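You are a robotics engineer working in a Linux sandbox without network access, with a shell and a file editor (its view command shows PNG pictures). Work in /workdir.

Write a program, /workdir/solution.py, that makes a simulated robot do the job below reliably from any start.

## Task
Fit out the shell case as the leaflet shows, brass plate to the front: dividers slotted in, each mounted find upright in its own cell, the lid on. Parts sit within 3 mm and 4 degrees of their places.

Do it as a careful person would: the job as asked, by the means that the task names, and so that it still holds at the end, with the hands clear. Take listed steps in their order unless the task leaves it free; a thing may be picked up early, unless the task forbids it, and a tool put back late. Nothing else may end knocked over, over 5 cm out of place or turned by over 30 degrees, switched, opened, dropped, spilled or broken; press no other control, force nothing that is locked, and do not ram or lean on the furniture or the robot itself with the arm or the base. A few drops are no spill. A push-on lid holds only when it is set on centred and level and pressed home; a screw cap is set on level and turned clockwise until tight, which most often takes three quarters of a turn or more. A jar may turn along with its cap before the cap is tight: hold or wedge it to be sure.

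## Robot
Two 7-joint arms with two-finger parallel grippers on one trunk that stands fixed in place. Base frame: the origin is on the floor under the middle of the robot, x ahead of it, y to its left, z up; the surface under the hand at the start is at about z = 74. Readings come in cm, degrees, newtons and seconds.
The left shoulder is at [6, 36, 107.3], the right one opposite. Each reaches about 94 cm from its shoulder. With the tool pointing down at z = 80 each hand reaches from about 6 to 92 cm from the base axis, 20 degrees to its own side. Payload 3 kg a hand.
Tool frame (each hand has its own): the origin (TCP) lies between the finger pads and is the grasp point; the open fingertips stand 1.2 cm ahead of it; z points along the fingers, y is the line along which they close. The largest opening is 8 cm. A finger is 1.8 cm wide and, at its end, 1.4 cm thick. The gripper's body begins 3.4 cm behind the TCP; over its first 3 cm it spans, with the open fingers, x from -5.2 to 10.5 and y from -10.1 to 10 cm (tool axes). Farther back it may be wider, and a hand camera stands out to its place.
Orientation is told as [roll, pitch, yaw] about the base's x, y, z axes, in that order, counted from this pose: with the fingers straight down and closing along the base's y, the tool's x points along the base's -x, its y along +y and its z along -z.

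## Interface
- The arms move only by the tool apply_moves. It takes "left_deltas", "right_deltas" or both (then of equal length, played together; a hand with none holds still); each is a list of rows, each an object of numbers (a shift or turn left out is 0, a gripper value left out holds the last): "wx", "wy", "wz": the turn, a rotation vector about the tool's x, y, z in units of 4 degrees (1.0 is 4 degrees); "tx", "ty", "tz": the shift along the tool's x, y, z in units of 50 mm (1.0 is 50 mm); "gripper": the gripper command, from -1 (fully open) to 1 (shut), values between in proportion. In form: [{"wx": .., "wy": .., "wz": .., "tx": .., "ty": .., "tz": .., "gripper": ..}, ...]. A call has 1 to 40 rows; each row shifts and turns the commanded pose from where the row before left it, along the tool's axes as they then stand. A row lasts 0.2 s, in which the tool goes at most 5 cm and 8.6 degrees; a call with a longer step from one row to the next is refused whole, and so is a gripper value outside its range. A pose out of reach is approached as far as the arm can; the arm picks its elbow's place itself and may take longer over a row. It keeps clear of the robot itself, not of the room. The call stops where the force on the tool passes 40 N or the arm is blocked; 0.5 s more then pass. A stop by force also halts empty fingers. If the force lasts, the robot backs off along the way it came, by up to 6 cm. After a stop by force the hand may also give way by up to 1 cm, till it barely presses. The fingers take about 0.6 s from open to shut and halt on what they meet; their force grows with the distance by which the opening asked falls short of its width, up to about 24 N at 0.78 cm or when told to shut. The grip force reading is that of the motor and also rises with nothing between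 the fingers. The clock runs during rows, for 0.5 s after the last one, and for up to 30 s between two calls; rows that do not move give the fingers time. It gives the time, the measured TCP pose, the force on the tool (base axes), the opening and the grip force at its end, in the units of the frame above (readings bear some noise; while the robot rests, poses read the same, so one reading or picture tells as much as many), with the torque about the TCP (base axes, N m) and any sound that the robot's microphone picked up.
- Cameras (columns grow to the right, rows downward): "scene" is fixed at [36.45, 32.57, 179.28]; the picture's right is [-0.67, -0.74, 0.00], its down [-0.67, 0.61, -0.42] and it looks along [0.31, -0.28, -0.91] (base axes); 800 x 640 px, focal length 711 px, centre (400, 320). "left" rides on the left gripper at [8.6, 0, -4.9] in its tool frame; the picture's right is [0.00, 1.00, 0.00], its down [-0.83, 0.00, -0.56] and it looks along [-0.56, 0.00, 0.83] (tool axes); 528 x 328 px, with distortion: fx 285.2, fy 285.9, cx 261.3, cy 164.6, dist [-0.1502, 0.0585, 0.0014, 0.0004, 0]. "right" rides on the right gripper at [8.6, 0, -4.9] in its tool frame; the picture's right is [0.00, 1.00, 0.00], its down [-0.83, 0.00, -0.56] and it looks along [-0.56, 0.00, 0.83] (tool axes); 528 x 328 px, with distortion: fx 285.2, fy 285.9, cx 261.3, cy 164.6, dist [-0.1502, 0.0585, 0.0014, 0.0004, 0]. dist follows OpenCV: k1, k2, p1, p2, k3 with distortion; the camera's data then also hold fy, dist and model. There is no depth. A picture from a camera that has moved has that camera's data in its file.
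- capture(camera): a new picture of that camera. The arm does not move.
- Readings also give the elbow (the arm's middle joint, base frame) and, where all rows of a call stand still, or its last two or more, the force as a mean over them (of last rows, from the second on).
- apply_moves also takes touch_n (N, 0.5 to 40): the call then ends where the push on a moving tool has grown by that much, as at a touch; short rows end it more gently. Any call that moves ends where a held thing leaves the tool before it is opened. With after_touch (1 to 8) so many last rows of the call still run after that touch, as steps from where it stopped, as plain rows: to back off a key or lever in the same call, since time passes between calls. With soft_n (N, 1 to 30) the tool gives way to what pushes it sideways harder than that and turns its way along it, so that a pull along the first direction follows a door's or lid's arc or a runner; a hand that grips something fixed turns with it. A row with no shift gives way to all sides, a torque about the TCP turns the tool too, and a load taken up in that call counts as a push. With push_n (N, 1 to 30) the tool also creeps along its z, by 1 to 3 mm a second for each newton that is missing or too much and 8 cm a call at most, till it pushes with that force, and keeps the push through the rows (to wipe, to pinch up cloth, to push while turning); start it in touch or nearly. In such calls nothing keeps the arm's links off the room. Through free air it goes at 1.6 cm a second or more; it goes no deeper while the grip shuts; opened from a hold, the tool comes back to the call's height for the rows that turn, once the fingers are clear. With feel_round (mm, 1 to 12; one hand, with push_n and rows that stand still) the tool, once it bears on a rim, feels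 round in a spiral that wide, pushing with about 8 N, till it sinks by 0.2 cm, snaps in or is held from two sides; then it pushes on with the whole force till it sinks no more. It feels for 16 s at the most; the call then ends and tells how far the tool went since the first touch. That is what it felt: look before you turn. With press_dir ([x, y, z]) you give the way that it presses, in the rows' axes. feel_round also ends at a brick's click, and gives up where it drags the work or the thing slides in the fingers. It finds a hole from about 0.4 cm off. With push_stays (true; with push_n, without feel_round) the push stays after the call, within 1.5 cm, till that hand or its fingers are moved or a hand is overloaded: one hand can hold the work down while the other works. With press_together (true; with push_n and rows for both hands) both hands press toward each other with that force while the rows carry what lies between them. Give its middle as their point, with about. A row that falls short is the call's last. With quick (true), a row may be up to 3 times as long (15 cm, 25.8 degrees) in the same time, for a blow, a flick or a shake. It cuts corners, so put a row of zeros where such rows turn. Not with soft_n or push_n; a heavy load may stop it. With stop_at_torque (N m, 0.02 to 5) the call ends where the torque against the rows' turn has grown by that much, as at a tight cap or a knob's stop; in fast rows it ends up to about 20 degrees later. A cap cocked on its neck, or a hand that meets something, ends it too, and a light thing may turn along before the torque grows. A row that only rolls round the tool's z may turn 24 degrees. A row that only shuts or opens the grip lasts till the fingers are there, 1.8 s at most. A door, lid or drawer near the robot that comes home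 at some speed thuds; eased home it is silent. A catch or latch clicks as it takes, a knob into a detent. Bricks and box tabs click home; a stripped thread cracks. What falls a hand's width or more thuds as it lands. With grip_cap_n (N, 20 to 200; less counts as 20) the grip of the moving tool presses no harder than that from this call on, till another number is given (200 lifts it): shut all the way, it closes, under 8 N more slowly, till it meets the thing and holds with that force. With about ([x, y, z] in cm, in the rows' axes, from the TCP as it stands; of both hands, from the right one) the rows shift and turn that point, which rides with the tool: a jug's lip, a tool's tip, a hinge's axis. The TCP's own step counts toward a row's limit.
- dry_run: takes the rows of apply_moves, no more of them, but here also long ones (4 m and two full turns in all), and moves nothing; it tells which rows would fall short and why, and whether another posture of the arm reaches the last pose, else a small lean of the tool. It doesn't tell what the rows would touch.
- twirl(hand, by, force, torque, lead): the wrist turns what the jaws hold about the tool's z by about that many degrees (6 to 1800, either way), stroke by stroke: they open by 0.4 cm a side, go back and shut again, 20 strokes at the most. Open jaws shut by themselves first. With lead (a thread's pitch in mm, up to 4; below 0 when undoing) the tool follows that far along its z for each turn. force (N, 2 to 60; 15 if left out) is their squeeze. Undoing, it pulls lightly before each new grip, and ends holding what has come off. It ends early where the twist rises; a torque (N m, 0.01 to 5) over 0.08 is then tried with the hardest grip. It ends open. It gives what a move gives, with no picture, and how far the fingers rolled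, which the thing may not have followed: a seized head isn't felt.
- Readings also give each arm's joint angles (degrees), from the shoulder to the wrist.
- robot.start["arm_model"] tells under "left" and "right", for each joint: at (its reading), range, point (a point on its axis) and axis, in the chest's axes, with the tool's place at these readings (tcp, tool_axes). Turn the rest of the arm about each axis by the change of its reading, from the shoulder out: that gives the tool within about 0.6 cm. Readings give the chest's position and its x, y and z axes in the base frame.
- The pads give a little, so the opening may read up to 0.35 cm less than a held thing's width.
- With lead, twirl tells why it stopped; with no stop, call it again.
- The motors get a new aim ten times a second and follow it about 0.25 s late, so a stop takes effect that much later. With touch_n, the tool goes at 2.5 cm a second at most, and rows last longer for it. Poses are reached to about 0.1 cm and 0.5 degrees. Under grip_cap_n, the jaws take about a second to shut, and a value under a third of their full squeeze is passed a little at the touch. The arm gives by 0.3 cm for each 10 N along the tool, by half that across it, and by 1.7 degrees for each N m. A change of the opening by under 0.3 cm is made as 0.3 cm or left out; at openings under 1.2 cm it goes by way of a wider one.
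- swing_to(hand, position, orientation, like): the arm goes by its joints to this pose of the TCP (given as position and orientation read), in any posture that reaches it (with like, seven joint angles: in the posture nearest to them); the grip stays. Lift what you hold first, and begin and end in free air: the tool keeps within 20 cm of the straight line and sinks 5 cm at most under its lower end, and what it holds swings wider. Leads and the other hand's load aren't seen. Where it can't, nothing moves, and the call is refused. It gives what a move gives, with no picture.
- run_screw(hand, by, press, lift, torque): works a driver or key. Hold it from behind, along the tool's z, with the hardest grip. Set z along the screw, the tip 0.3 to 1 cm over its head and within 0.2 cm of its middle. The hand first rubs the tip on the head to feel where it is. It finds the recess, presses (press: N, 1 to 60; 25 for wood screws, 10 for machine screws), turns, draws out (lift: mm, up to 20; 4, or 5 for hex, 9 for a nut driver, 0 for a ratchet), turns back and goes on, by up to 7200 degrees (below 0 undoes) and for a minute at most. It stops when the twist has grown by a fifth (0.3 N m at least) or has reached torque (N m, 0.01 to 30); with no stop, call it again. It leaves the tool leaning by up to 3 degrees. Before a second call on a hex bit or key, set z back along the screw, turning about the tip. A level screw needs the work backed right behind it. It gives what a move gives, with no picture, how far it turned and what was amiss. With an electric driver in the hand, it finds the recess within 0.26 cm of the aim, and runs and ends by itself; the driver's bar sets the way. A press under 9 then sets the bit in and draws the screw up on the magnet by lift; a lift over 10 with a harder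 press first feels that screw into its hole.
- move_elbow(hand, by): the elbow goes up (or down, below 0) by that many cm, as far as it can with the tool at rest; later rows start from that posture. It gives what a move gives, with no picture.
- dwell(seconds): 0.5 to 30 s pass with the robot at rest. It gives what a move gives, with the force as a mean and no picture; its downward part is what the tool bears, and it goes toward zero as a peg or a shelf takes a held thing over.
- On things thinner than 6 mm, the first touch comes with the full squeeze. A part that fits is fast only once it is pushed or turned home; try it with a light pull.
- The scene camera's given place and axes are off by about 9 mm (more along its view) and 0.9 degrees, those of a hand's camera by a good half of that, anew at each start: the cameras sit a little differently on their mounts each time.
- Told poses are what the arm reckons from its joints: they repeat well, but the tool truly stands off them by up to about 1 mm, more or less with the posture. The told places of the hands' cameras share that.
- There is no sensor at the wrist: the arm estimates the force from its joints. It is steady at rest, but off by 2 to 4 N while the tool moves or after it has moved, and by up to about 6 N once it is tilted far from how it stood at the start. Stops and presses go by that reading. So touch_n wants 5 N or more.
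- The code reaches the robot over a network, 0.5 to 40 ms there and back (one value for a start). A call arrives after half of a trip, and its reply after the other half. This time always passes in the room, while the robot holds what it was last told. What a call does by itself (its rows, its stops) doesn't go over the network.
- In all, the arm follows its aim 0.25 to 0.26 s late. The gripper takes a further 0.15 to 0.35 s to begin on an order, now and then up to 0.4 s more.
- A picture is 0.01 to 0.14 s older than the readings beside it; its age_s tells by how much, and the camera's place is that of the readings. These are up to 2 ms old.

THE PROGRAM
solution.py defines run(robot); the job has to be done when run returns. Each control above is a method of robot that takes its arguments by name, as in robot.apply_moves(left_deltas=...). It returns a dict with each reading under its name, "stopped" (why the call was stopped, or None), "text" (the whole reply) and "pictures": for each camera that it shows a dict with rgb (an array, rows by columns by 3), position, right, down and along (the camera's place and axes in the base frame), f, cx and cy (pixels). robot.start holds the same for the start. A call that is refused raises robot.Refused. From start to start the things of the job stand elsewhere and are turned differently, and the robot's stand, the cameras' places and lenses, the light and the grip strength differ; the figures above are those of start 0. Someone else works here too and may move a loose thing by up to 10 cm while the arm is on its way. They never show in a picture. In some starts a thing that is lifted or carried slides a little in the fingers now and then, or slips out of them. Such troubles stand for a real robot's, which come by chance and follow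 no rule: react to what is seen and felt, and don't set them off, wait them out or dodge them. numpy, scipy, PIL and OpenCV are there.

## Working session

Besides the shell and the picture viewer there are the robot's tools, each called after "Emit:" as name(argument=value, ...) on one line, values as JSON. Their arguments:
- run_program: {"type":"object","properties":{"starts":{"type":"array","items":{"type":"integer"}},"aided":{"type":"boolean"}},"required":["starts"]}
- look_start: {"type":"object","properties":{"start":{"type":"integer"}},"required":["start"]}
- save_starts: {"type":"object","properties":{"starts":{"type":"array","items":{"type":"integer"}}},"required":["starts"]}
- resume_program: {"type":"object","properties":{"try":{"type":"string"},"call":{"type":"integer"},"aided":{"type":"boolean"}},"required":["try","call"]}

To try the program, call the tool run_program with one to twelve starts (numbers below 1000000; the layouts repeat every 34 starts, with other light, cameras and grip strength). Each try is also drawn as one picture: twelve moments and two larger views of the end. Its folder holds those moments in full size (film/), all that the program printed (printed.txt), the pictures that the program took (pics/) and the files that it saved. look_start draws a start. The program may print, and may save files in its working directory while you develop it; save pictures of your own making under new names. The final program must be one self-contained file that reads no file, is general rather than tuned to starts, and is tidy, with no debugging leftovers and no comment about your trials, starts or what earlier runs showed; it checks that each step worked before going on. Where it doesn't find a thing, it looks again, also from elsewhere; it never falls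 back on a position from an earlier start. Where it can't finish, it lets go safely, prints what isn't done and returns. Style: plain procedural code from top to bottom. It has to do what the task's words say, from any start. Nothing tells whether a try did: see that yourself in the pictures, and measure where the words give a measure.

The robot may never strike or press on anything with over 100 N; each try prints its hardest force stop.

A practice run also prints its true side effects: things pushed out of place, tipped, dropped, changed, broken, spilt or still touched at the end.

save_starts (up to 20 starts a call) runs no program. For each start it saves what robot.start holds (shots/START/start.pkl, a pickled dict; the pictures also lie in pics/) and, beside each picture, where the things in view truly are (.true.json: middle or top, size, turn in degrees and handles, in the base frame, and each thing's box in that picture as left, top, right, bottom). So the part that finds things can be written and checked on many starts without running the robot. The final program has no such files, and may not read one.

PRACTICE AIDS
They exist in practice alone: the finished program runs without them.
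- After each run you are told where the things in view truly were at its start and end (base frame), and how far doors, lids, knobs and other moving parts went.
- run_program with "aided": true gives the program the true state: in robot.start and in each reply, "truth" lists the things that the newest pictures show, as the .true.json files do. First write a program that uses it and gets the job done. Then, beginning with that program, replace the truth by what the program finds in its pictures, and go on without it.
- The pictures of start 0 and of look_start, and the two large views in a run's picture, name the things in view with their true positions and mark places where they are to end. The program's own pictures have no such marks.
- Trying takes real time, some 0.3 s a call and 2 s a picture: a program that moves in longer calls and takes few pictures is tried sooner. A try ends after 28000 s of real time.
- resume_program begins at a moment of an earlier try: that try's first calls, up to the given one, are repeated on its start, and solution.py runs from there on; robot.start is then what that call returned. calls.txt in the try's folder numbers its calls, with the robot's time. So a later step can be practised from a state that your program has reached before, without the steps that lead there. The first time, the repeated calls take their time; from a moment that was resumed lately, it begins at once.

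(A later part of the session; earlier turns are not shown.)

```bash
cd /workdir; cat src/d_vision.py src/e_parts.py
```

```text
# ---------------------------------------------------------------- cameras

def tints(colours):
    """Shares of red, green and blue."""
    return (colours + 4) / (colours.sum(-1, keepdims=True) + 12)


def warmth(colours):
    return tints(colours) @ np.float32([1, 0, -1])


def view_of(picture, camera, tool=None, gap=MAX_GAP):
    axes = np.array([picture["right"], picture["down"], picture["along"]], float).T
    told = pose_of(picture["position"], Rotation.from_matrix(axes).as_matrix())
    return {"camera": camera, "told": told, "pose": nudged(told, world["mount"][camera]),
            "image": picture["rgb"].astype(np.float32) * world["gains"][camera],
            "focal": np.array([picture["f"], picture.get("fy", picture["f"])], float),
            "centre": np.array([picture["cx"], picture["cy"]], float),
            "dist": np.array(picture.get("dist", np.zeros(5)), float), "tool": tool, "gap": gap}


def look(camera):
    picture = world["robot"].capture(camera=camera)["pictures"][camera]
    if camera == "scene":
        return view_of(picture, camera)
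    return view_of(picture, camera, tool_now(camera), reading(camera, "finger_gap"))


def project(view, points, camera_pose=None):
    """Pixels of points; those behind or far beside the camera land outside the picture."""
    local = carried(inverse(view["pose"] if camera_pose is None else camera_pose), points)
    depth = np.maximum(local[..., 2], 0.01)
    x, y = np.clip(local[..., 0] / depth, -1.5, 1.5), np.clip(local[..., 1] / depth, -1.5, 1.5)
    k1, k2, p1, p2, k3 = view["dist"]
    r2 = x * x + y * y
    radial = 1 + r2 * (k1 + r2 * (k2 + r2 * k3))
    bent = np.stack([x * radial + 2 * p1 * x * y + p2 * (r2 + 2 * x * x),
                     y * radial + p1 * (r2 + 2 * y * y) + 2 * p2 * x * y], -1)
    return bent * view["focal"] + view["centre"]


def sample(image, pixels):
    """The image's values at an array of pixels, rows by columns by 2."""
    return cv2.remap(image, pixels.astype(np.float32), None, cv2.INTER_LINEAR, borderMode=cv2.BORDER_REPLICATE)


def open_pixels(view):
    """Mask of the pixels that the hand's own fingers do not cover."""
    if "open" not in view:
        mask = np.ones(view["image"].shape[:2], np.uint8)
        if view["tool"] is not None:
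            for side in (-1, 1):
                for low, high in (((-0.1, 1.55, 1.35), (-0.1, 1.55, -0.7)), ((-0.1, 1.55, -0.6), (0.6, 2.8, -3.0))):
                    corners = [(x, side * (view["gap"] / 2 + y), z)
                               for x in (-1.1, 1.1) for inner, outer, z in (low, high) for y in (inner, outer)]
                    pixels = project(view, carried(view["tool"], corners))
                    cv2.fillConvexPoly(mask, cv2.convexHull(pixels.astype(np.int32)), 0)
        mask[:3], mask[-3:], mask[:, :3], mask[:, -3:] = 0, 0, 0, 0
        view["open"] = cv2.erode(mask, np.ones((5, 5), np.uint8)).astype(np.float32)
    return view["open"]


def in_sight(view, pixels):
    return sample(open_pixels(view), pixels.reshape(-1, 1, 2) if pixels.ndim == 2 else pixels).reshape(pixels.shape[:-1]) > 0.9


def plane_points(pose, half, grain):
    """A grid on the pose's xy plane: rows follow its y, columns its x."""
    xs, ys = (np.arange(-round(h / grain), round(h / grain) + 1) * grain for h in half)
    x, y = np.meshgrid(xs, ys)
    return carried(pose, np.stack([x, y, 0 * x], -1))


def top_view(view, points):
    """The colours at a grid of points, and which of them are in sight."""
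    pixels = project(view, points)
    return sample(view["image"], pixels), in_sight(view, pixels)


def looking_at(target, distance, yaw=0.0, lean=0.0):
    """The tool pose whose camera has the target in the middle of its picture."""
    pose = tool_pose(target, yaw, lean)
    return pose @ pose_of(-CAMERA_PLACE - distance * CAMERA_AXIS)


# ---------------------------------------------------------------- fitting outlines

def edge(points, along, outward, colour):
    """Outline samples: point, direction, outward direction, and the colour that rises outward."""
    points = np.atleast_2d(points)
    return np.hstack([points] + [np.broadcast_to(v, (len(points), np.shape(v)[-1])) for v in (along, outward, colour)])


def straight_edge(middle, along, half, outward, colour, spacing=0.4):
    steps = np.linspace(-half, half, max(2, int(2 * half / spacing) + 1))
    return edge(np.asarray(middle, float) + np.outer(steps, along), along, outward, colour)


def hidden(points, eye, boxes):
    """Which points lie behind one of the boxes, each a pose of its middle and half sizes."""
    behind = np.zeros(len(points), bool)
    for pose, half in boxes:
        start, end = carried(inverse(pose), eye), carried(inverse(pose), points)
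        with np.errstate(divide="ignore", invalid="ignore"):
            low, high = ((side * (np.array(half) - 0.03) - start) / (end - start) for side in (-1, 1))
        enter, leave = np.minimum(low, high).max(1), np.maximum(low, high).min(1)
        behind |= (enter < leave) & (enter < 1) & (leave > 0)
    return behind


def find_edges(view, pose, outline, width):
    """Seeks each outline sample in the picture, across its edge and within width pixels."""
    edges = outline(carried(inverse(pose), view["pose"][:3, 3]))
    edges = edges[~hidden(carried(pose, edges[:, :3]), view["pose"][:3, 3], view.get("screens", []))]
    points = edges[:, :3]
    pixels, ahead, outside = (project(view, carried(pose, points + 0.02 * v)) for v in (0, edges[:, 3:6], edges[:, 6:9]))
    along = unit(ahead - pixels)
    normals = along[:, ::-1] * (-1, 1)
    normals *= np.where(((outside - pixels) * normals).sum(1) < 0, -1, 1)[:, None]
    keep = in_sight(view, pixels)
    edges, pixels, along, normals = edges[keep], pixels[keep], along[keep], normals[keep]
    if not keep.any():
        return {"points": points[:0], "pixels": pixels, "normals": normals, "found": keep[:0]}
    steps = np.arange(-width - 2, width + 2.01, 0.25)
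    line = pixels[:, None] + steps[:, None] * normals[:, None]
    colours = sum(sample(view["image"], line + k * along[:, None]) for k in (-1.5, -0.5, 0.5, 1.5)) / 4
    slopes = 4 * ndimage.gaussian_filter1d(np.dstack([colours, 400 * warmth(colours)]), 3, axis=1, order=1)
    weights = edges[:, None, 9:]
    rise = np.where(weights.any(-1), (slopes * weights).sum(-1), 0.6 * np.linalg.norm(slopes, axis=-1)) * in_sight(view, line)
    peak = (rise[:, 8:-8] >= rise[:, 7:-9]) & (rise[:, 8:-8] > rise[:, 9:-7])
    best = (rise[:, 8:-8] * peak * (1 - 0.5 * (steps[8:-8] / width) ** 2)).argmax(1) + 8
    rows = np.arange(len(best))
    before, top, after = (rise[rows, best + k] for k in (-1, 0, 1))
    offset = steps[best] + 0.125 * np.clip((before - after) / np.minimum(before - 2 * top + after, -1e-6), -2, 2)
    return {"points": edges[:, :3], "pixels": pixels + offset[:, None] * normals, "normals": normals,
            "found": (top > 2.5) & peak[rows, best - 8]}


def fit_outline(views, pose, outline, spread, widths=(12, 6, 3, 2), mount_spread=None, slack=0.0):
    """Moves a part's pose till its outline lies on the pictures' edges.

    spread tells how far each of the six freedoms may be off. With mount_spread the camera's
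    place on its hand is fitted too. Gives the pose, the share of the outline in sight that was
    matched, and how uncertain each freedom remains.
    """
    camera = views[0]["camera"]
    spread = np.r_[spread, np.zeros(6) if mount_spread is None else mount_spread]
    free = np.flatnonzero(spread)
    values = np.zeros(12)

    def misses(values):
        moved = nudged(pose, values[:6])
        return np.concatenate([
            ((project(view, carried(moved, seen["points"]), nudged(view["told"], mount + values[6:]))
              - seen["pixels"]) * seen["normals"]).sum(1) for view, seen in zip(views, sought)])

    mount = world["mount"][camera]
    for width in widths:
        for view in views:
            view["pose"] = nudged(view["told"], mount + values[6:])
        sought = [find_edges(view, nudged(pose, values[:6]), outline, width) for view in views]
        found = np.concatenate([seen["found"] for seen in sought])
        if found.sum() < 8:
            return pose, 0.0, spread[:6]
        miss = misses(values)
        slopes = np.stack([(misses(values + 0.01 * np.eye(12)[k]) - miss) / 0.01 for k in free], 1)
        change = np.zeros(len(free))
        for scale in np.geomspace(width, max(0.5, width / 6), 8):
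            weight = found / (1 + ((miss + slopes @ change) / scale) ** 2) ** 2
            normal = slopes.T @ (weight[:, None] * slopes) + np.diag(spread[free] ** -2)
            change = -np.linalg.solve(normal, slopes.T @ (weight * miss) + values[free] / spread[free] ** 2)
        values[free] += change
    world["mount"][camera] = mount + values[6:]
    doubt = np.zeros(12)
    doubt[free] = np.sqrt(np.diag(np.linalg.inv(normal)))
    return nudged(pose, values[:6]), np.mean(found & (np.abs(misses(values)) < max(1.2, slack))), doubt[:6]


# ---------------------------------------------------------------- the parts' outlines

# Weights of red, green, blue and warmth that rise across an edge.
LESS_TEAL = (1.0, 0.0, -1.0, 0.0)
MORE_TEAL = (-1.0, 0.0, 1.0, 0.0)
WARMER = (0.0, 0.0, 0.0, 1.0)
GREENER = (-0.5, 1.0, -0.5, 0.0)
LESS_BLUE = (0.0, 0.0, -1.0, 0.0)
BRIGHTER = (0.4, 0.4, 0.2, 0.0)
DARKER = (-0.3, -0.5, -0.3, 0.0)
ANY_CHANGE = (0.0, 0.0, 0.0, 0.0)
ON_TABLE = (0, 0, 3, 2, 2, 0)


def walls():
    """For each wall of an upright box: its axis, its outward direction and its direction."""
    return [(k, side * np.eye(3)[k], np.eye(3)[1 - k]) for k in (0, 1) for side in (-1, 1)]


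def box_outline(eye, half, bottom, top, colour, spacing=0.4):
    """The silhouette of an upright box as seen from the eye."""
    edges = []
    for k, outward, along in walls():
        facing = eye @ outward > half[k]
        edges.append(straight_edge(outward * half[k] + UP * (bottom if facing else top), along,
                                   max(half[1 - k] - 0.4, 0.4 * half[1 - k]), outward, colour, spacing))
        for side in (-1, 1):
            if facing and side * eye @ along < half[1 - k]:
                corner = outward * half[k] + side * along * half[1 - k] + UP * (top + bottom) / 2
                edges.append(straight_edge(corner, UP, 0.35 * (top - bottom), side * along, colour, 0.3))
    return np.vstack(edges)


def sighted_at(points, eye, height):
    """Where the lines from the eye to the points pass a height."""
    return points + (eye - points) * ((height - points[:, 2]) / (eye[2] - points[:, 2]))[:, None]


def inside_case(edges, eye):
    """Those edges that the eye sees through the case's opening."""
    at_rim = sighted_at(edges[:, :3], eye, CASE_HEIGHT)
    return edges[(edges[:, 2] >= CASE_HEIGHT) | (np.abs(at_rim[:, :2]) < np.array(CASE_INSIDE) - 0.15).all(1)]


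def case_outline(eye):
    """The case's silhouette, and the border of what shows of its floor between the slots."""
    inner = []
    for k, outward, along in walls():
        base = outward * CASE_INSIDE[k] + UP * (CASE_HEIGHT if eye @ outward > CASE_INSIDE[k] else CASE_FLOOR + 0.02)
        inner += [straight_edge(base + along * cell * CELL_PITCH[1 - k], along, CELL_PITCH[1 - k] / 2 - 0.7, -outward, LESS_TEAL)
                  for cell in (-1, 0, 1)]
    return np.vstack([box_outline(eye, CASE_HALF, 0, CASE_HEIGHT, LESS_TEAL), inside_case(np.vstack(inner), eye)])


def empty_case_outline(eye):
    """The case with the labels on its floor."""
    labels = [straight_edge(np.array([row * CELL_PITCH[0] + LABEL_AHEAD, column * CELL_PITCH[1], CASE_FLOOR])
                            + outward * LABEL_HALF[k], along, LABEL_HALF[1 - k] - 0.25, outward, LESS_BLUE, 0.7)
              for k, outward, along in walls() for row in (-1, 0, 1) for column in (-1, 0, 1)]
    return np.vstack([case_outline(eye), inside_case(np.vstack(labels), eye)])


def grid_outline(eye):
    """The edges of the tops of the four dividers in the case."""
    return np.vstack([straight_edge(outward * (CELL_PITCH[k] + side * DIVIDER_THICK) / 2 + UP * (CASE_FLOOR + DIVIDER_HEIGHT),
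                                    along, CASE_INSIDE[1 - k] - 1, side * outward, DARKER)
                      for k, outward, along in walls() for side in (-1, 1)])


def lid_outline(eye, bottom=LID_LIP, top=LID_TOP):
    inside = np.array(CASE_HALF) - LID_FRAME
    inner = [straight_edge(outward * inside[k] + UP * top, along, inside[1 - k] - 0.5, -outward,
                           LESS_TEAL if eye @ outward > inside[k] else DARKER) for k, outward, along in walls()]
    return np.vstack([box_outline(eye, CASE_HALF, bottom, top, LESS_TEAL), *inner])


def shut_case_outline(eye):
    return lid_outline(eye, 0, CASE_HEIGHT - LID_LIP + LID_TOP)


def board_outline(eye):
    return box_outline(eye, BOARD_HALF, 0, BOARD_THICK, WARMER, 0.8)


def divider_outline(kind):
    return lambda eye: box_outline(eye, (DIVIDER_THICK / 2, DIVIDER_LENGTH[kind] / 2), 0, DIVIDER_HEIGHT, WARMER, 0.3)


def end_outline(kind, colour):
    """A divider's -y end and the top edges that lead to it, as seen from straight above."""
    across, along, _ = np.eye(3)
    end = -DIVIDER_LENGTH[kind] / 2
    edges = [straight_edge((0, end, 0), across, 0.12, -along, colour, 0.015)]
    edges += [straight_edge((side * DIVIDER_THICK / 2, end + 3, DIVIDER_HEIGHT), along, 2.8, side * across, colour, 0.12)
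              for side in (-1, 1)]
    return lambda eye: np.vstack(edges)


def mount_outline(eye):
    """The silhouette of a find's dark mount."""
    angles = np.radians(np.arange(0, 360, 7.5))
    outward = np.stack([np.cos(angles), np.sin(angles), 0 * angles], 1)
    facing = outward @ eye - MOUNT_RADIUS
    rim = (MOUNT_RADIUS - 0.02) * outward + np.where(facing > 0, 0, MOUNT_HEIGHT)[:, None] * UP
    return edge(rim, np.cross(UP, outward), outward, BRIGHTER)


def round_outline(name):
    """What shows of a find however it is turned: its mount, or the scallop that hides the mount."""
    if "scallop" not in name:
        return mount_outline
    outward = unit(mount_outline(UP)[:, :3] * (1, 1, 0))
    return lambda eye: edge(1.8 * outward + RIM_HEIGHT * UP, np.cross(UP, outward), outward, GREENER)


def shell_corners(name):
    """The corners of a shell's rim, anticlockwise."""
    kind = name.split()[-1]
    corners = np.array(SHELL_RIM[kind if kind in HINGE else name])
    if kind in HINGE:
        corners = np.vstack([corners[:-1], corners[:0:-1] * (1, -1)])
    if name in FIVEFOLD:
        corners = np.vstack([corners @ turned(UP * 72 * k)[:2, :2].T for k in range(5)])
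    return np.c_[corners, np.full(len(corners), RIM_HEIGHT)]


def beyond_rim(name, places):
    """How far places, given as x + iy, lie outside a shell's rim, counted from its middle."""
    corners = shell_corners(name) @ (1, 1j, 0)
    rim = np.linspace(corners, np.roll(corners, -1), 8, endpoint=False).ravel()
    return np.abs(places) - np.interp(np.angle(places), np.angle(rim), np.abs(rim), period=2 * np.pi)


def shell_outline(name):
    corners = shell_corners(name)
    colour = GREENER if "scallop" in name else DARKER
    rim = [straight_edge((a + b) / 2, unit(b - a), 0.35 * np.linalg.norm(b - a), np.cross(unit(b - a), UP), colour, 0.1)
           for a, b in zip(corners, np.roll(corners, -1, 0))]
    return lambda eye: np.vstack(rim)


def find_outline(name):
    """A find as seen from above: the shell's rim, and the mount where it shows beyond that."""
    corners, rim = shell_corners(name)[:, :2].astype(np.float32), shell_outline(name)

    def outline(eye):
        mount = mount_outline(eye)
        level = sighted_at(mount[:, :3], eye, RIM_HEIGHT)
        inside = [cv2.pointPolygonTest(corners, (x, y), True) for x, y, _ in level.tolist()]
        return np.vstack([rim(eye), mount[np.array(inside) < -0.12]])
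    return outline


def ring_colours(view, pose, height, radii):
    """The colours on rings round a find's middle at every half degree, and their places as x + iy."""
    places = np.outer(radii, np.exp(1j * np.radians(np.arange(0, 360, 0.5))))
    points = np.stack([places.real, places.imag, np.full(places.shape, height)], -1)
    return top_view(view, carried(pose, points))[0], places


def shell_turn(view, name, pose):
    """By about how much a find is turned against the given pose, from a view from above."""
    kind = name.split()[-1]
    if kind in HINGE:
        radii = np.arange(0.5, 1.35, 0.025)
        colours, places = ring_colours(view, pose, 1.7, radii)
        shade = ndimage.gaussian_filter(np.log(colours.sum(-1) + 1), (1, 3), mode=("nearest", "wrap"))
        slope = np.gradient(shade, radii, axis=0) + 1j * np.gradient(shade, np.radians(0.5), axis=1) / radii[:, None]
        seen = -slope ** 2 / (np.abs(slope) ** 2 + np.median(np.abs(slope)) ** 2)
        ribs = (places - HINGE[kind]) / places
        expected = (ribs / np.abs(ribs)) ** 2 * (np.abs(places - HINGE[kind]) > 0.7)
    elif name == "white sand dollar":
        colours, places = ring_colours(view, pose, 1.8, np.arange(0.4, 1.0, 0.025))
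        seen = ndimage.grey_closing(colours.sum(-1), (1, 31), mode="wrap") - colours.sum(-1)
        expected = np.cos(5 * (np.angle(places) - np.radians(PETAL_ANGLE)))
    else:
        colours, places = ring_colours(view, pose, RIM_HEIGHT, np.arange(0.3, 1.8, 0.025))
        low, high = np.percentile(colours.max(-1), (12, 88))
        seen = np.clip(4 * (colours.max(-1) - low) / (high - low) - 0.8, 0, 1)
        expected = beyond_rim(name, places) < 0
    match = np.fft.ifft(np.fft.fft(seen) * np.fft.fft(expected).conj()).real.sum(0)
    return wrapped(0.5 * match.argmax(), 72 if name in FIVEFOLD else 360)


def fit_find(view, name, pose, outline):
    """A find's pose from a view from above, and the share of its outline that was matched."""
    for widths in ((5, 3), (3, 2, 1.5)):
        pose = nudged(pose, (0, 0, shell_turn(view, name, pose), 0, 0, 0))
        pose, share, _ = fit_outline([view], pose, outline, (0, 0, 4 * ("dollar" not in name), 1, 1, 0.05), widths)
    return pose, share
```

```bash
cd /workdir; cat src/f_survey.py src/g_looks.py
```

```text
# ---------------------------------------------------------------- searching the table

WORK_MIDDLE, WORK_HALF = (70.0, 0.0), (30.0, 66.0)


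def table_map(view, height, grain):
    """The work area at this height as seen from above: points, colours, and what is in sight."""
    points = plane_points(flat_pose((*WORK_MIDDLE, height)), WORK_HALF, grain)
    return (points, *top_view(view, points))


def is_teal(colours):
    red, green, blue = np.moveaxis(tints(colours), -1, 0)
    return (blue - red > 0.05) & (green - red > 0.05) & (np.abs(blue - green) < 0.09)


def pattern_scores(values, grain, half, patterns, yaws):
    """For each point of a map, how well it matches all patterns of (x, y) at best, and at which yaw."""
    local = plane_points(np.eye(4), (half, half), grain)
    best, best_yaw = np.full(values.shape, -np.inf), np.zeros(values.shape)
    for yaw in yaws:
        x, y, _ = np.moveaxis(local @ turned(UP * yaw), -1, 0)
        score = np.min([cv2.filter2D(values.astype(np.float32), -1, pattern.astype(np.float32),
                                     borderType=cv2.BORDER_CONSTANT) for pattern in patterns(x, y)], 0)
        best_yaw[score > best], best = yaw, np.maximum(score, best)
    return best, best_yaw


def evenly(mask):
    return mask / mask.sum()


def peaks(scores, points, least, spacing, count):
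    """Indices of the highest scores that lie apart from each other."""
    scores, found = scores.copy(), []
    while len(found) < count and scores.max() > least:
        found.append(np.unravel_index(scores.argmax(), scores.shape))
        scores[np.linalg.norm(points - points[found[-1]], axis=-1) < spacing] = -np.inf
    return found


def frame_pattern(x, y):
    beyond = np.maximum(np.abs(x) - CASE_HALF[0], np.abs(y) - CASE_HALF[1])
    return [evenly((beyond < 0.2) & (beyond > -1.8)) - evenly((beyond < -4) | ((beyond > 1.5) & (beyond < 2.5)))]


def spot_frames(view):
    """Rough poses of the teal frames in a view, under "case" and "lid"; the lid has a knob."""
    points, colours, seen = table_map(view, TABLE + 2.3, 0.4)
    scores, yaws = pattern_scores(is_teal(colours) & seen, 0.4, 19, frame_pattern, range(-90, 90, 3))
    frames = {}
    for index in peaks(scores, points, 0.45, 15, 2):
        pose = flat_pose((*points[index][:2], TABLE), yaws[index])
        tint = tints(top_view(view, plane_points(at_height(pose, TABLE + 4), (2.4, 2.4), 0.15))[0])
        brass = (tint[..., 2] < 0.75 * np.median(tint[..., 2])) & (tint[..., 1] > 0.65 * tint[..., 0])
        frames.setdefault("lid" if brass.mean() > 0.02 else "case", pose)
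    return frames


def spot_finds(view):
    """Rough poses of the finds that a view shows, by name."""
    points, colours, seen = table_map(view, TABLE + 2.2, 0.2)
    plain = seen & ~is_teal(colours)
    if plain.sum() < 100:
        return {}
    value = colours.max(-1)
    level = np.percentile(value[plain], 60)
    dark = np.clip((0.57 - value / level) / 0.15, 0, 1) * plain
    radius = np.linalg.norm(plane_points(np.eye(4), (3.2, 3.2), 0.2), axis=-1)

    def mean(values, inner, outer):
        return cv2.filter2D(values.astype(np.float32), -1, evenly((radius >= inner) & (radius < outer)))

    shell = mean(colours * (1.02 - dark)[..., None], 0, 1) / mean(1.02 - dark, 0, 1)[..., None]
    looks = np.dstack([tints(shell), shell.max(-1) / level, mean(dark, 1.1, 2.1), mean(dark, 2.6, 3.1)])
    misses = [(looks - FIND_LOOKS[name]) / LOOKS_SPREAD / (1.7 if "glass" in name else 1) for name in FINDS]
    likeness = np.dstack([-np.minimum(miss ** 2, LOOKS_MOST).sum(-1) for miss in misses])
    likeness[mean(seen, 0, 1.7) < 0.95] = -99
    likeness[likeness < likeness.max(-1, keepdims=True) - 3] = -99
    found = {}
    for name, scores in zip(FINDS, np.moveaxis(likeness, -1, 0)):
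        for index in peaks(scores, points, -13, 3, 3):
            pose = flat_pose((*points[index][:2], TABLE + BOARD_THICK))
            width = pixels_for(view, pose, 1.2)
            pose, share, _ = fit_outline([view], pose, round_outline(name), (0, 0, 0, 1, 1, 0),
                                         (width, width / 2, width / 4 + 2), slack=width / (3 if "scallop" in name else 6))
            score = scores[np.linalg.norm((points - pose[:3, 3])[..., :2], axis=-1) < 0.35].max(initial=-99)
            view.setdefault("dbg", []).append((name, pose, share, score, 0)); view["looks"] = looks, points
            if share + score / 50 > 0.55:
                found[name] = pose
                break
    return found


def pixels_for(view, pose, length):
    return length * view["focal"][0] / np.linalg.norm(pose[:3, 3] - view["pose"][:3, 3])


def divider_patterns(kind):
    def patterns(x, y):
        beyond = np.abs(y) - DIVIDER_LENGTH[kind] / 2
        line, ends = (np.abs(x) < 0.35) & (beyond < 0), (np.abs(x) < 0.35) & (np.abs(beyond - 1.2) < 0.9)
        return [evenly(line) - 0.7 * evenly((beyond < 0) & (np.abs(x - side) < 0.3)) - 0.3 * evenly(ends)
                for side in (-2.4, 2.4)]
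    return patterns


def spot_dividers(view, kind):
    """Poses of the dividers of a kind that stand upright in their holders, the nearest first."""
    points, colours, seen = table_map(view, TABLE + 2.4, 0.25)
    grey = np.where(seen, np.clip((0.125 - warmth(colours)) / 0.04, 0, 1) * (warmth(colours) > 0) - 0.5, 0)
    matches = {each: pattern_scores(grey, 0.25, 14, divider_patterns(each), np.arange(-90, 90, 2.0))
               for each in DIVIDER_LENGTH}
    scores, yaws = matches[kind]
    best = np.max([match[0] for match in matches.values()], 0)
    tried, found = [], []
    for index in peaks(best, points, 0.75, 3.5, 14):
        pose = flat_pose((*points[index][:2], TABLE + BOARD_THICK), yaws[index])
        if any(abs((inverse(other) @ pose)[0, 3]) < 2.5 and apart(other, pose)[0] < 15 for other in tried):
            continue
        tried.append(pose)
        width = pixels_for(view, pose, 1.2)
        pose, share, _ = fit_outline([view], pose, divider_outline(kind), (0, 0, 2, 1, 1, 0), (width, width / 2, 3, 2))
        if scores[index] == best[index] and share > 0.6 and beyond_edge(world["case"], CASE_HALF, pose[:3, 3]) > 0:
            found.append(pose)
    return sorted(found, key=lambda pose: pose[0, 3])


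# ---------------------------------------------------------------- looking for things

def look_from(hand, pose):
    """A view from a pose, with empty fingers opened out of its way."""
    travel(hand, pose)
    if world["holding"] != hand and reading(hand, "finger_gap") < MAX_GAP - 0.3:
        set_gap(hand, MAX_GAP)
    return look(hand)


def look_from_afar(hand, point, distance, yaw=0.0, lean=12.0):
    """A view of a point, from as far over it as the arm reaches."""
    pose = looking_at(point, distance, yaw, lean)
    back = unit((SHOULDER[hand] - pose[:3, 3]) * (1, 1, 0))
    for _ in range(60):
        if spare_reach(hand, pose) > 1.5:
            break
        pose = shifted(pose, 0.7 * back)
    return look_from(hand, pose)


def look_from_above(hand, point):
    """A close view straight down on a point."""
    poses = [tool_pose((*point[:2], TABLE + 15), yaw, 22) @ pose_of(-CAMERA_PLACE) for yaw in range(-180, 180, 15)]
    yaw = tool_angles(hand, world["aim"][hand])[1]
    return look_from(hand, min(poses, key=lambda pose: abs(tool_angles(hand, pose)[1] - yaw)
                               + 1000 * max(0, 2 - spare_reach(hand, pose))))


def seek(what, hand, point, spot, distance=34.0):
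    """Looks at a point, then round it, then all over the table, till spot(view) finds something."""
    near = [(hand, point + offset) for offset in ((0, 0, 0), (-6, 7, 0), (4, -7, 0))]
    far = sorted((np.array([x, y, TABLE]) for x in (60, 80) for y in (-48, -24, -1, 24, 48)),
                 key=lambda place: np.linalg.norm(place - point))
    for camera, place in near + [(nearer_hand(place), place) for place in far]:
        found = spot(look_from_afar(camera, place, distance))
        if found is not None:
            return found
    raise Trouble(f"{what} is nowhere to be seen")


def case_in(view):
    """The case's pose, if the view shows it well."""
    outline = shut_case_outline if world["shut"] else case_outline
    view["screens"] = seated_dividers()
    fits = [fit_outline([view], world["case"], outline, ON_TABLE, (20, 12, 6, 3, 2))]
    if fits[0][1] < 0.7:
        fits += [fit_outline([view], flat_pose(rough[:3, 3], wrapped(yaw_of(rough), 180)), outline, ON_TABLE, (20, 12, 6, 3, 2))
                 for what, rough in spot_frames(view).items() if what == "case" or world["shut"]]
    pose, share, doubt = max(fits, key=lambda fit: fit[1])
    return pose if share > 0.5 and doubt.max() < 0.15 else None


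def see_case(hand):
    world["case"] = seek("the case", hand, world["case"][:3, 3] + (-1, 0, 2), case_in, 28)


def check_case(view, outline=case_outline):
    """Brings the case's pose up to date from a close view; tells whether it is about where it was."""
    view["screens"] = view.get("screens", []) + seated_dividers()
    pose, share, _ = fit_outline([view], world["case"], outline, (0, 0, 0.2, 0.1, 0.1, 0), (10, 5, 3, 2))
    print("   check_case", view["n"], ps(inverse(world["case"]) @ pose), round(share, 2))
    if share < 0.5 or apart(pose, world["case"])[0] > 0.4:
        return False
    world["case"] = pose
    return True


def lid_in(view, otherwise=None):
    """The lid's pose, if the view shows it well."""
    rough = spot_frames(view).get("lid")
    if rough is None:
        return otherwise
    on_case = beyond_edge(world["case"], CASE_HALF, rough[:3, 3]) < 0
    pose = shifted(rough, UP * (CASE_HEIGHT - LID_LIP / 2 if on_case else BOARD_THICK))
    pose = fit_outline([view], pose, lid_outline, ON_TABLE, (20, 12, 6))[0]
    pose, share, doubt = fit_outline([view], pose, lid_outline, (0.7, 0.7, 1, 1, 1, 0.3), (6, 3, 2))
    return pose if share > 0.55 and doubt[3:].max() < 0.15 else otherwise


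def slot_pose(slot):
    _, place, yaw = slot
    return world["case"] @ flat_pose((*place, CASE_FLOOR), yaw)


def divider_box(kind, pose):
    return (nudged(pose, (0, 0, 0, 0, 0, DIVIDER_HEIGHT / 2)),
            (DIVIDER_THICK / 2, DIVIDER_LENGTH[kind] / 2, DIVIDER_HEIGHT / 2))


def seated_dividers():
    return [divider_box(slot[0], slot_pose(slot)) for slot in world["slotted"]]


def calibrate(hand):
    """Finds how the hand's camera truly sits and how it tints colours, from views of the empty case."""
    turn = -SIDE[hand] * 90
    for _ in range(3):
        rough = seek("the case", hand, world["case"][:3, 3], lambda view: spot_frames(view).get("case"))
        views = [look_from_afar(hand, rough[:3, 3] + (x, y, 2), distance, yaw, lean) for x, y, distance, yaw, lean in
                 ((-3, 0, 25, 0, 12), (1, 0, 21, 0, -18), (-5, 0, 16, turn / 3, 0),
                  (0, -turn / 30, 25, turn, 10), (0, 0, 21, turn * 1.4, -15))]
        spread = (0.6, 0.6, 0.6, 0.5, 0.5, 0.5)
        case = fit_outline(views[:1], rough, case_outline, ON_TABLE, (30, 20, 12, 6))[0]
        case = fit_outline(views, case, case_outline, ON_TABLE, (14, 8, 4), spread)[0]
        world["case"], share, _ = fit_outline(views, case, empty_case_outline, ON_TABLE, (2, 1.5), spread)
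        print("calibrate", hand, round(share, 2), world["mount"][hand], ps(world["case"]))
        if share > 0.75:
            colours, seen = top_view(views[0], plane_points(shifted(world["case"], UP * CASE_FLOOR), (6, 7), 0.3))
            gains = FELT / np.median(colours[seen], 0)
            world["gains"][hand] = np.float32(gains / gains.mean())
            return
        world["mount"][hand] = np.zeros(6)
    raise Trouble("the case cannot be made out")


def beside_case(hand):
    """The middle of the stretch of table on the hand's side of the case."""
    return world["case"][:3, 3] + (0, SIDE[hand] * (CASE_HALF[1] + BOARD_HALF[1] + 4), 0)


def note_finds(view):
    """Notes the loose finds that a view shows, and gives them."""
    seen = {name: pose for name, pose in spot_finds(view).items() if name not in world["placed"]}
    world["finds"].update(seen)
    return seen


def survey(hand):
    """Notes the board on the hand's side of the case, and the loose finds that show round it."""
    def board_in(view):
        note_finds(view)
        world["lid"] = lid_in(view, world["lid"])
        guesses = [world["boards"][hand]] if hand in world["boards"] else []
        for kind in DIVIDER_LENGTH:
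            pair = [pose for pose in spot_dividers(view, kind) if SIDE[hand] * (pose - world["case"])[1, 3] > 0]
            if len(pair) == 2 and world["stock"].setdefault(kind, hand) == hand:
                guesses = [at_height(nudged(pair[0], (0, 0, 0, -HOLDERS_AHEAD[0], 0, 0)), TABLE)]
        for guess in guesses:
            pose, share, _ = fit_outline([view], guess, board_outline, (0, 0, 0.3, 0.3, 0.3, 0), (8, 4, 2))
            print("   board", view["n"], ps(guess), ps(pose), round(share, 2))
            if share > 0.3:
                return pose
        return None

    middle = world["boards"][hand][:3, 3] if hand in world["boards"] else beside_case(hand)
    world["boards"][hand] = seek(f"the {hand} board", hand, middle + (-4, 0, 0), board_in, 40)


def hand_points(gap):
    """Points on the outside of the fingers, the gripper's body and its camera, in tool axes."""
    finger = [(x, side * (gap / 2 + y), z) for side in (-1, 1) for x in (-0.9, 0, 0.9)
              for y, z in ((0, 1.2), (0.7, 1.2), (1.4, 1.2), (1.4, -0.6), (1.95, -1.5), (2.5, -2.4))]
    body = [(x, y, -3.4) for x in (-2, 2) for y in range(-10, 11, 2)]
    return np.array(finger + body + [(x, y, -4.6) for x in (-5.2, 7.2, 9, 11) for y in (-2.2, 0, 2.2)])


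def room_round(tool, gap, but):
    """How far the open hand at this pose stays from the table's things, but for the one it takes."""
    points = carried(tool, hand_points(gap))
    bodies = [(np.linalg.norm((points - pose[:3, 3])[:, :2], axis=1) - 2.05, TABLE + 3.4)
              for name, pose in world["finds"].items() if name != but]
    bodies += [(beyond_edge(world["case"], CASE_HALF, points), TABLE + CASE_HEIGHT),
               (beyond_edge(world["lid"], CASE_HALF, points), world["lid"][2, 3] + LID_TOP)]
    bodies += [(beyond_edge(nudged(board, (0, 0, 0, ahead, 0, 0)), HOLDER_HALF, points), TABLE + 3.4)
               for board in world["boards"].values() for ahead in HOLDERS_AHEAD if but not in DIVIDER_LENGTH]
    over_boards = min(np.maximum(beyond_edge(board, BOARD_HALF, points), points[:, 2] - TABLE - BOARD_THICK).min()
                      for board in world["boards"].values())
    if over_boards < 0.1 or points[:, 2].min() < TABLE + 0.1:
        return -1.0
    return min(np.maximum(level, points[:, 2] - top).min() for level, top in bodies)


# ---------------------------------------------------------------- sliding things

def shove(hand, face, distance, gap=7.0):
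    """Slides a thing along the face's x axis with open fingers, their tips at the face's middle."""
    way = np.sign(distance)
    for lean in np.arange(0, -17, -1.0):
        start = face @ tool_pose((-1.7 * way, 0, 0), 0, lean) @ pose_of((0, 0, -FINGERTIP))
        end = shifted(start, (distance + 0.8 * way) * face[:3, 0])
        if min(spare_reach(hand, pose) for pose in (start, end)) > 0.7:
            break
    set_gap(hand, gap)
    if travel(hand, at_height(start, CLEAR - 2)) and move(hand, start, step=0.5, touch_n=TOUCH):
        move(hand, end, step=0.4, touch_n=25)
        st(hand, "shoved")
        move(hand, shifted(world["aim"][hand], -0.8 * way * face[:3, 0]), step=0.4)
    rise(hand, CLEAR)


def slide_case(distance):
    """Slides the case by its front wall: away from the robot, or toward it below 0."""
    hand = nearer_hand(world["case"][:3, 3])
    wall = CASE_HALF[0] if distance > 0 else CASE_INSIDE[0]
    for _ in range(3):
        see_case(hand)
        before = world["case"][0, 3]
        shove(hand, nudged(world["case"], (0, 0, 0, -wall, 0, CASE_HEIGHT - 1.5 - (distance > 0))), distance)
        see_case(hand)
        gone = world["case"][0, 3] - before
        world["drawn"]["case"] -= gone
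        print("case slid", ps(world["case"]), world["drawn"])
        if abs(distance) - abs(gone) < 1:
            return
        distance -= gone


def slide_board(hand, distance):
    """Pulls a board nearer by its front divider, or pushes it back by its front edge."""
    survey(hand)
    before = world["boards"][hand]
    if distance < 0:
        shove(hand, nudged(before, (0, 0, 0, HOLDERS_AHEAD[0] + DIVIDER_THICK / 2, 0, BOARD_THICK + 1.3)), distance, 5.0)
    else:
        shove(hand, nudged(before, (0, 0, 0, -BOARD_HALF[0], 0, 0.25)), distance)
    world["boards"][hand] = nudged(before, (0, 0, 0, distance, 0, 0))
    survey(hand)
    world["drawn"][hand] += before[0, 3] - world["boards"][hand][0, 3]
    print("board slid", hand, ps(before), ps(world["boards"][hand]), world["drawn"])
```

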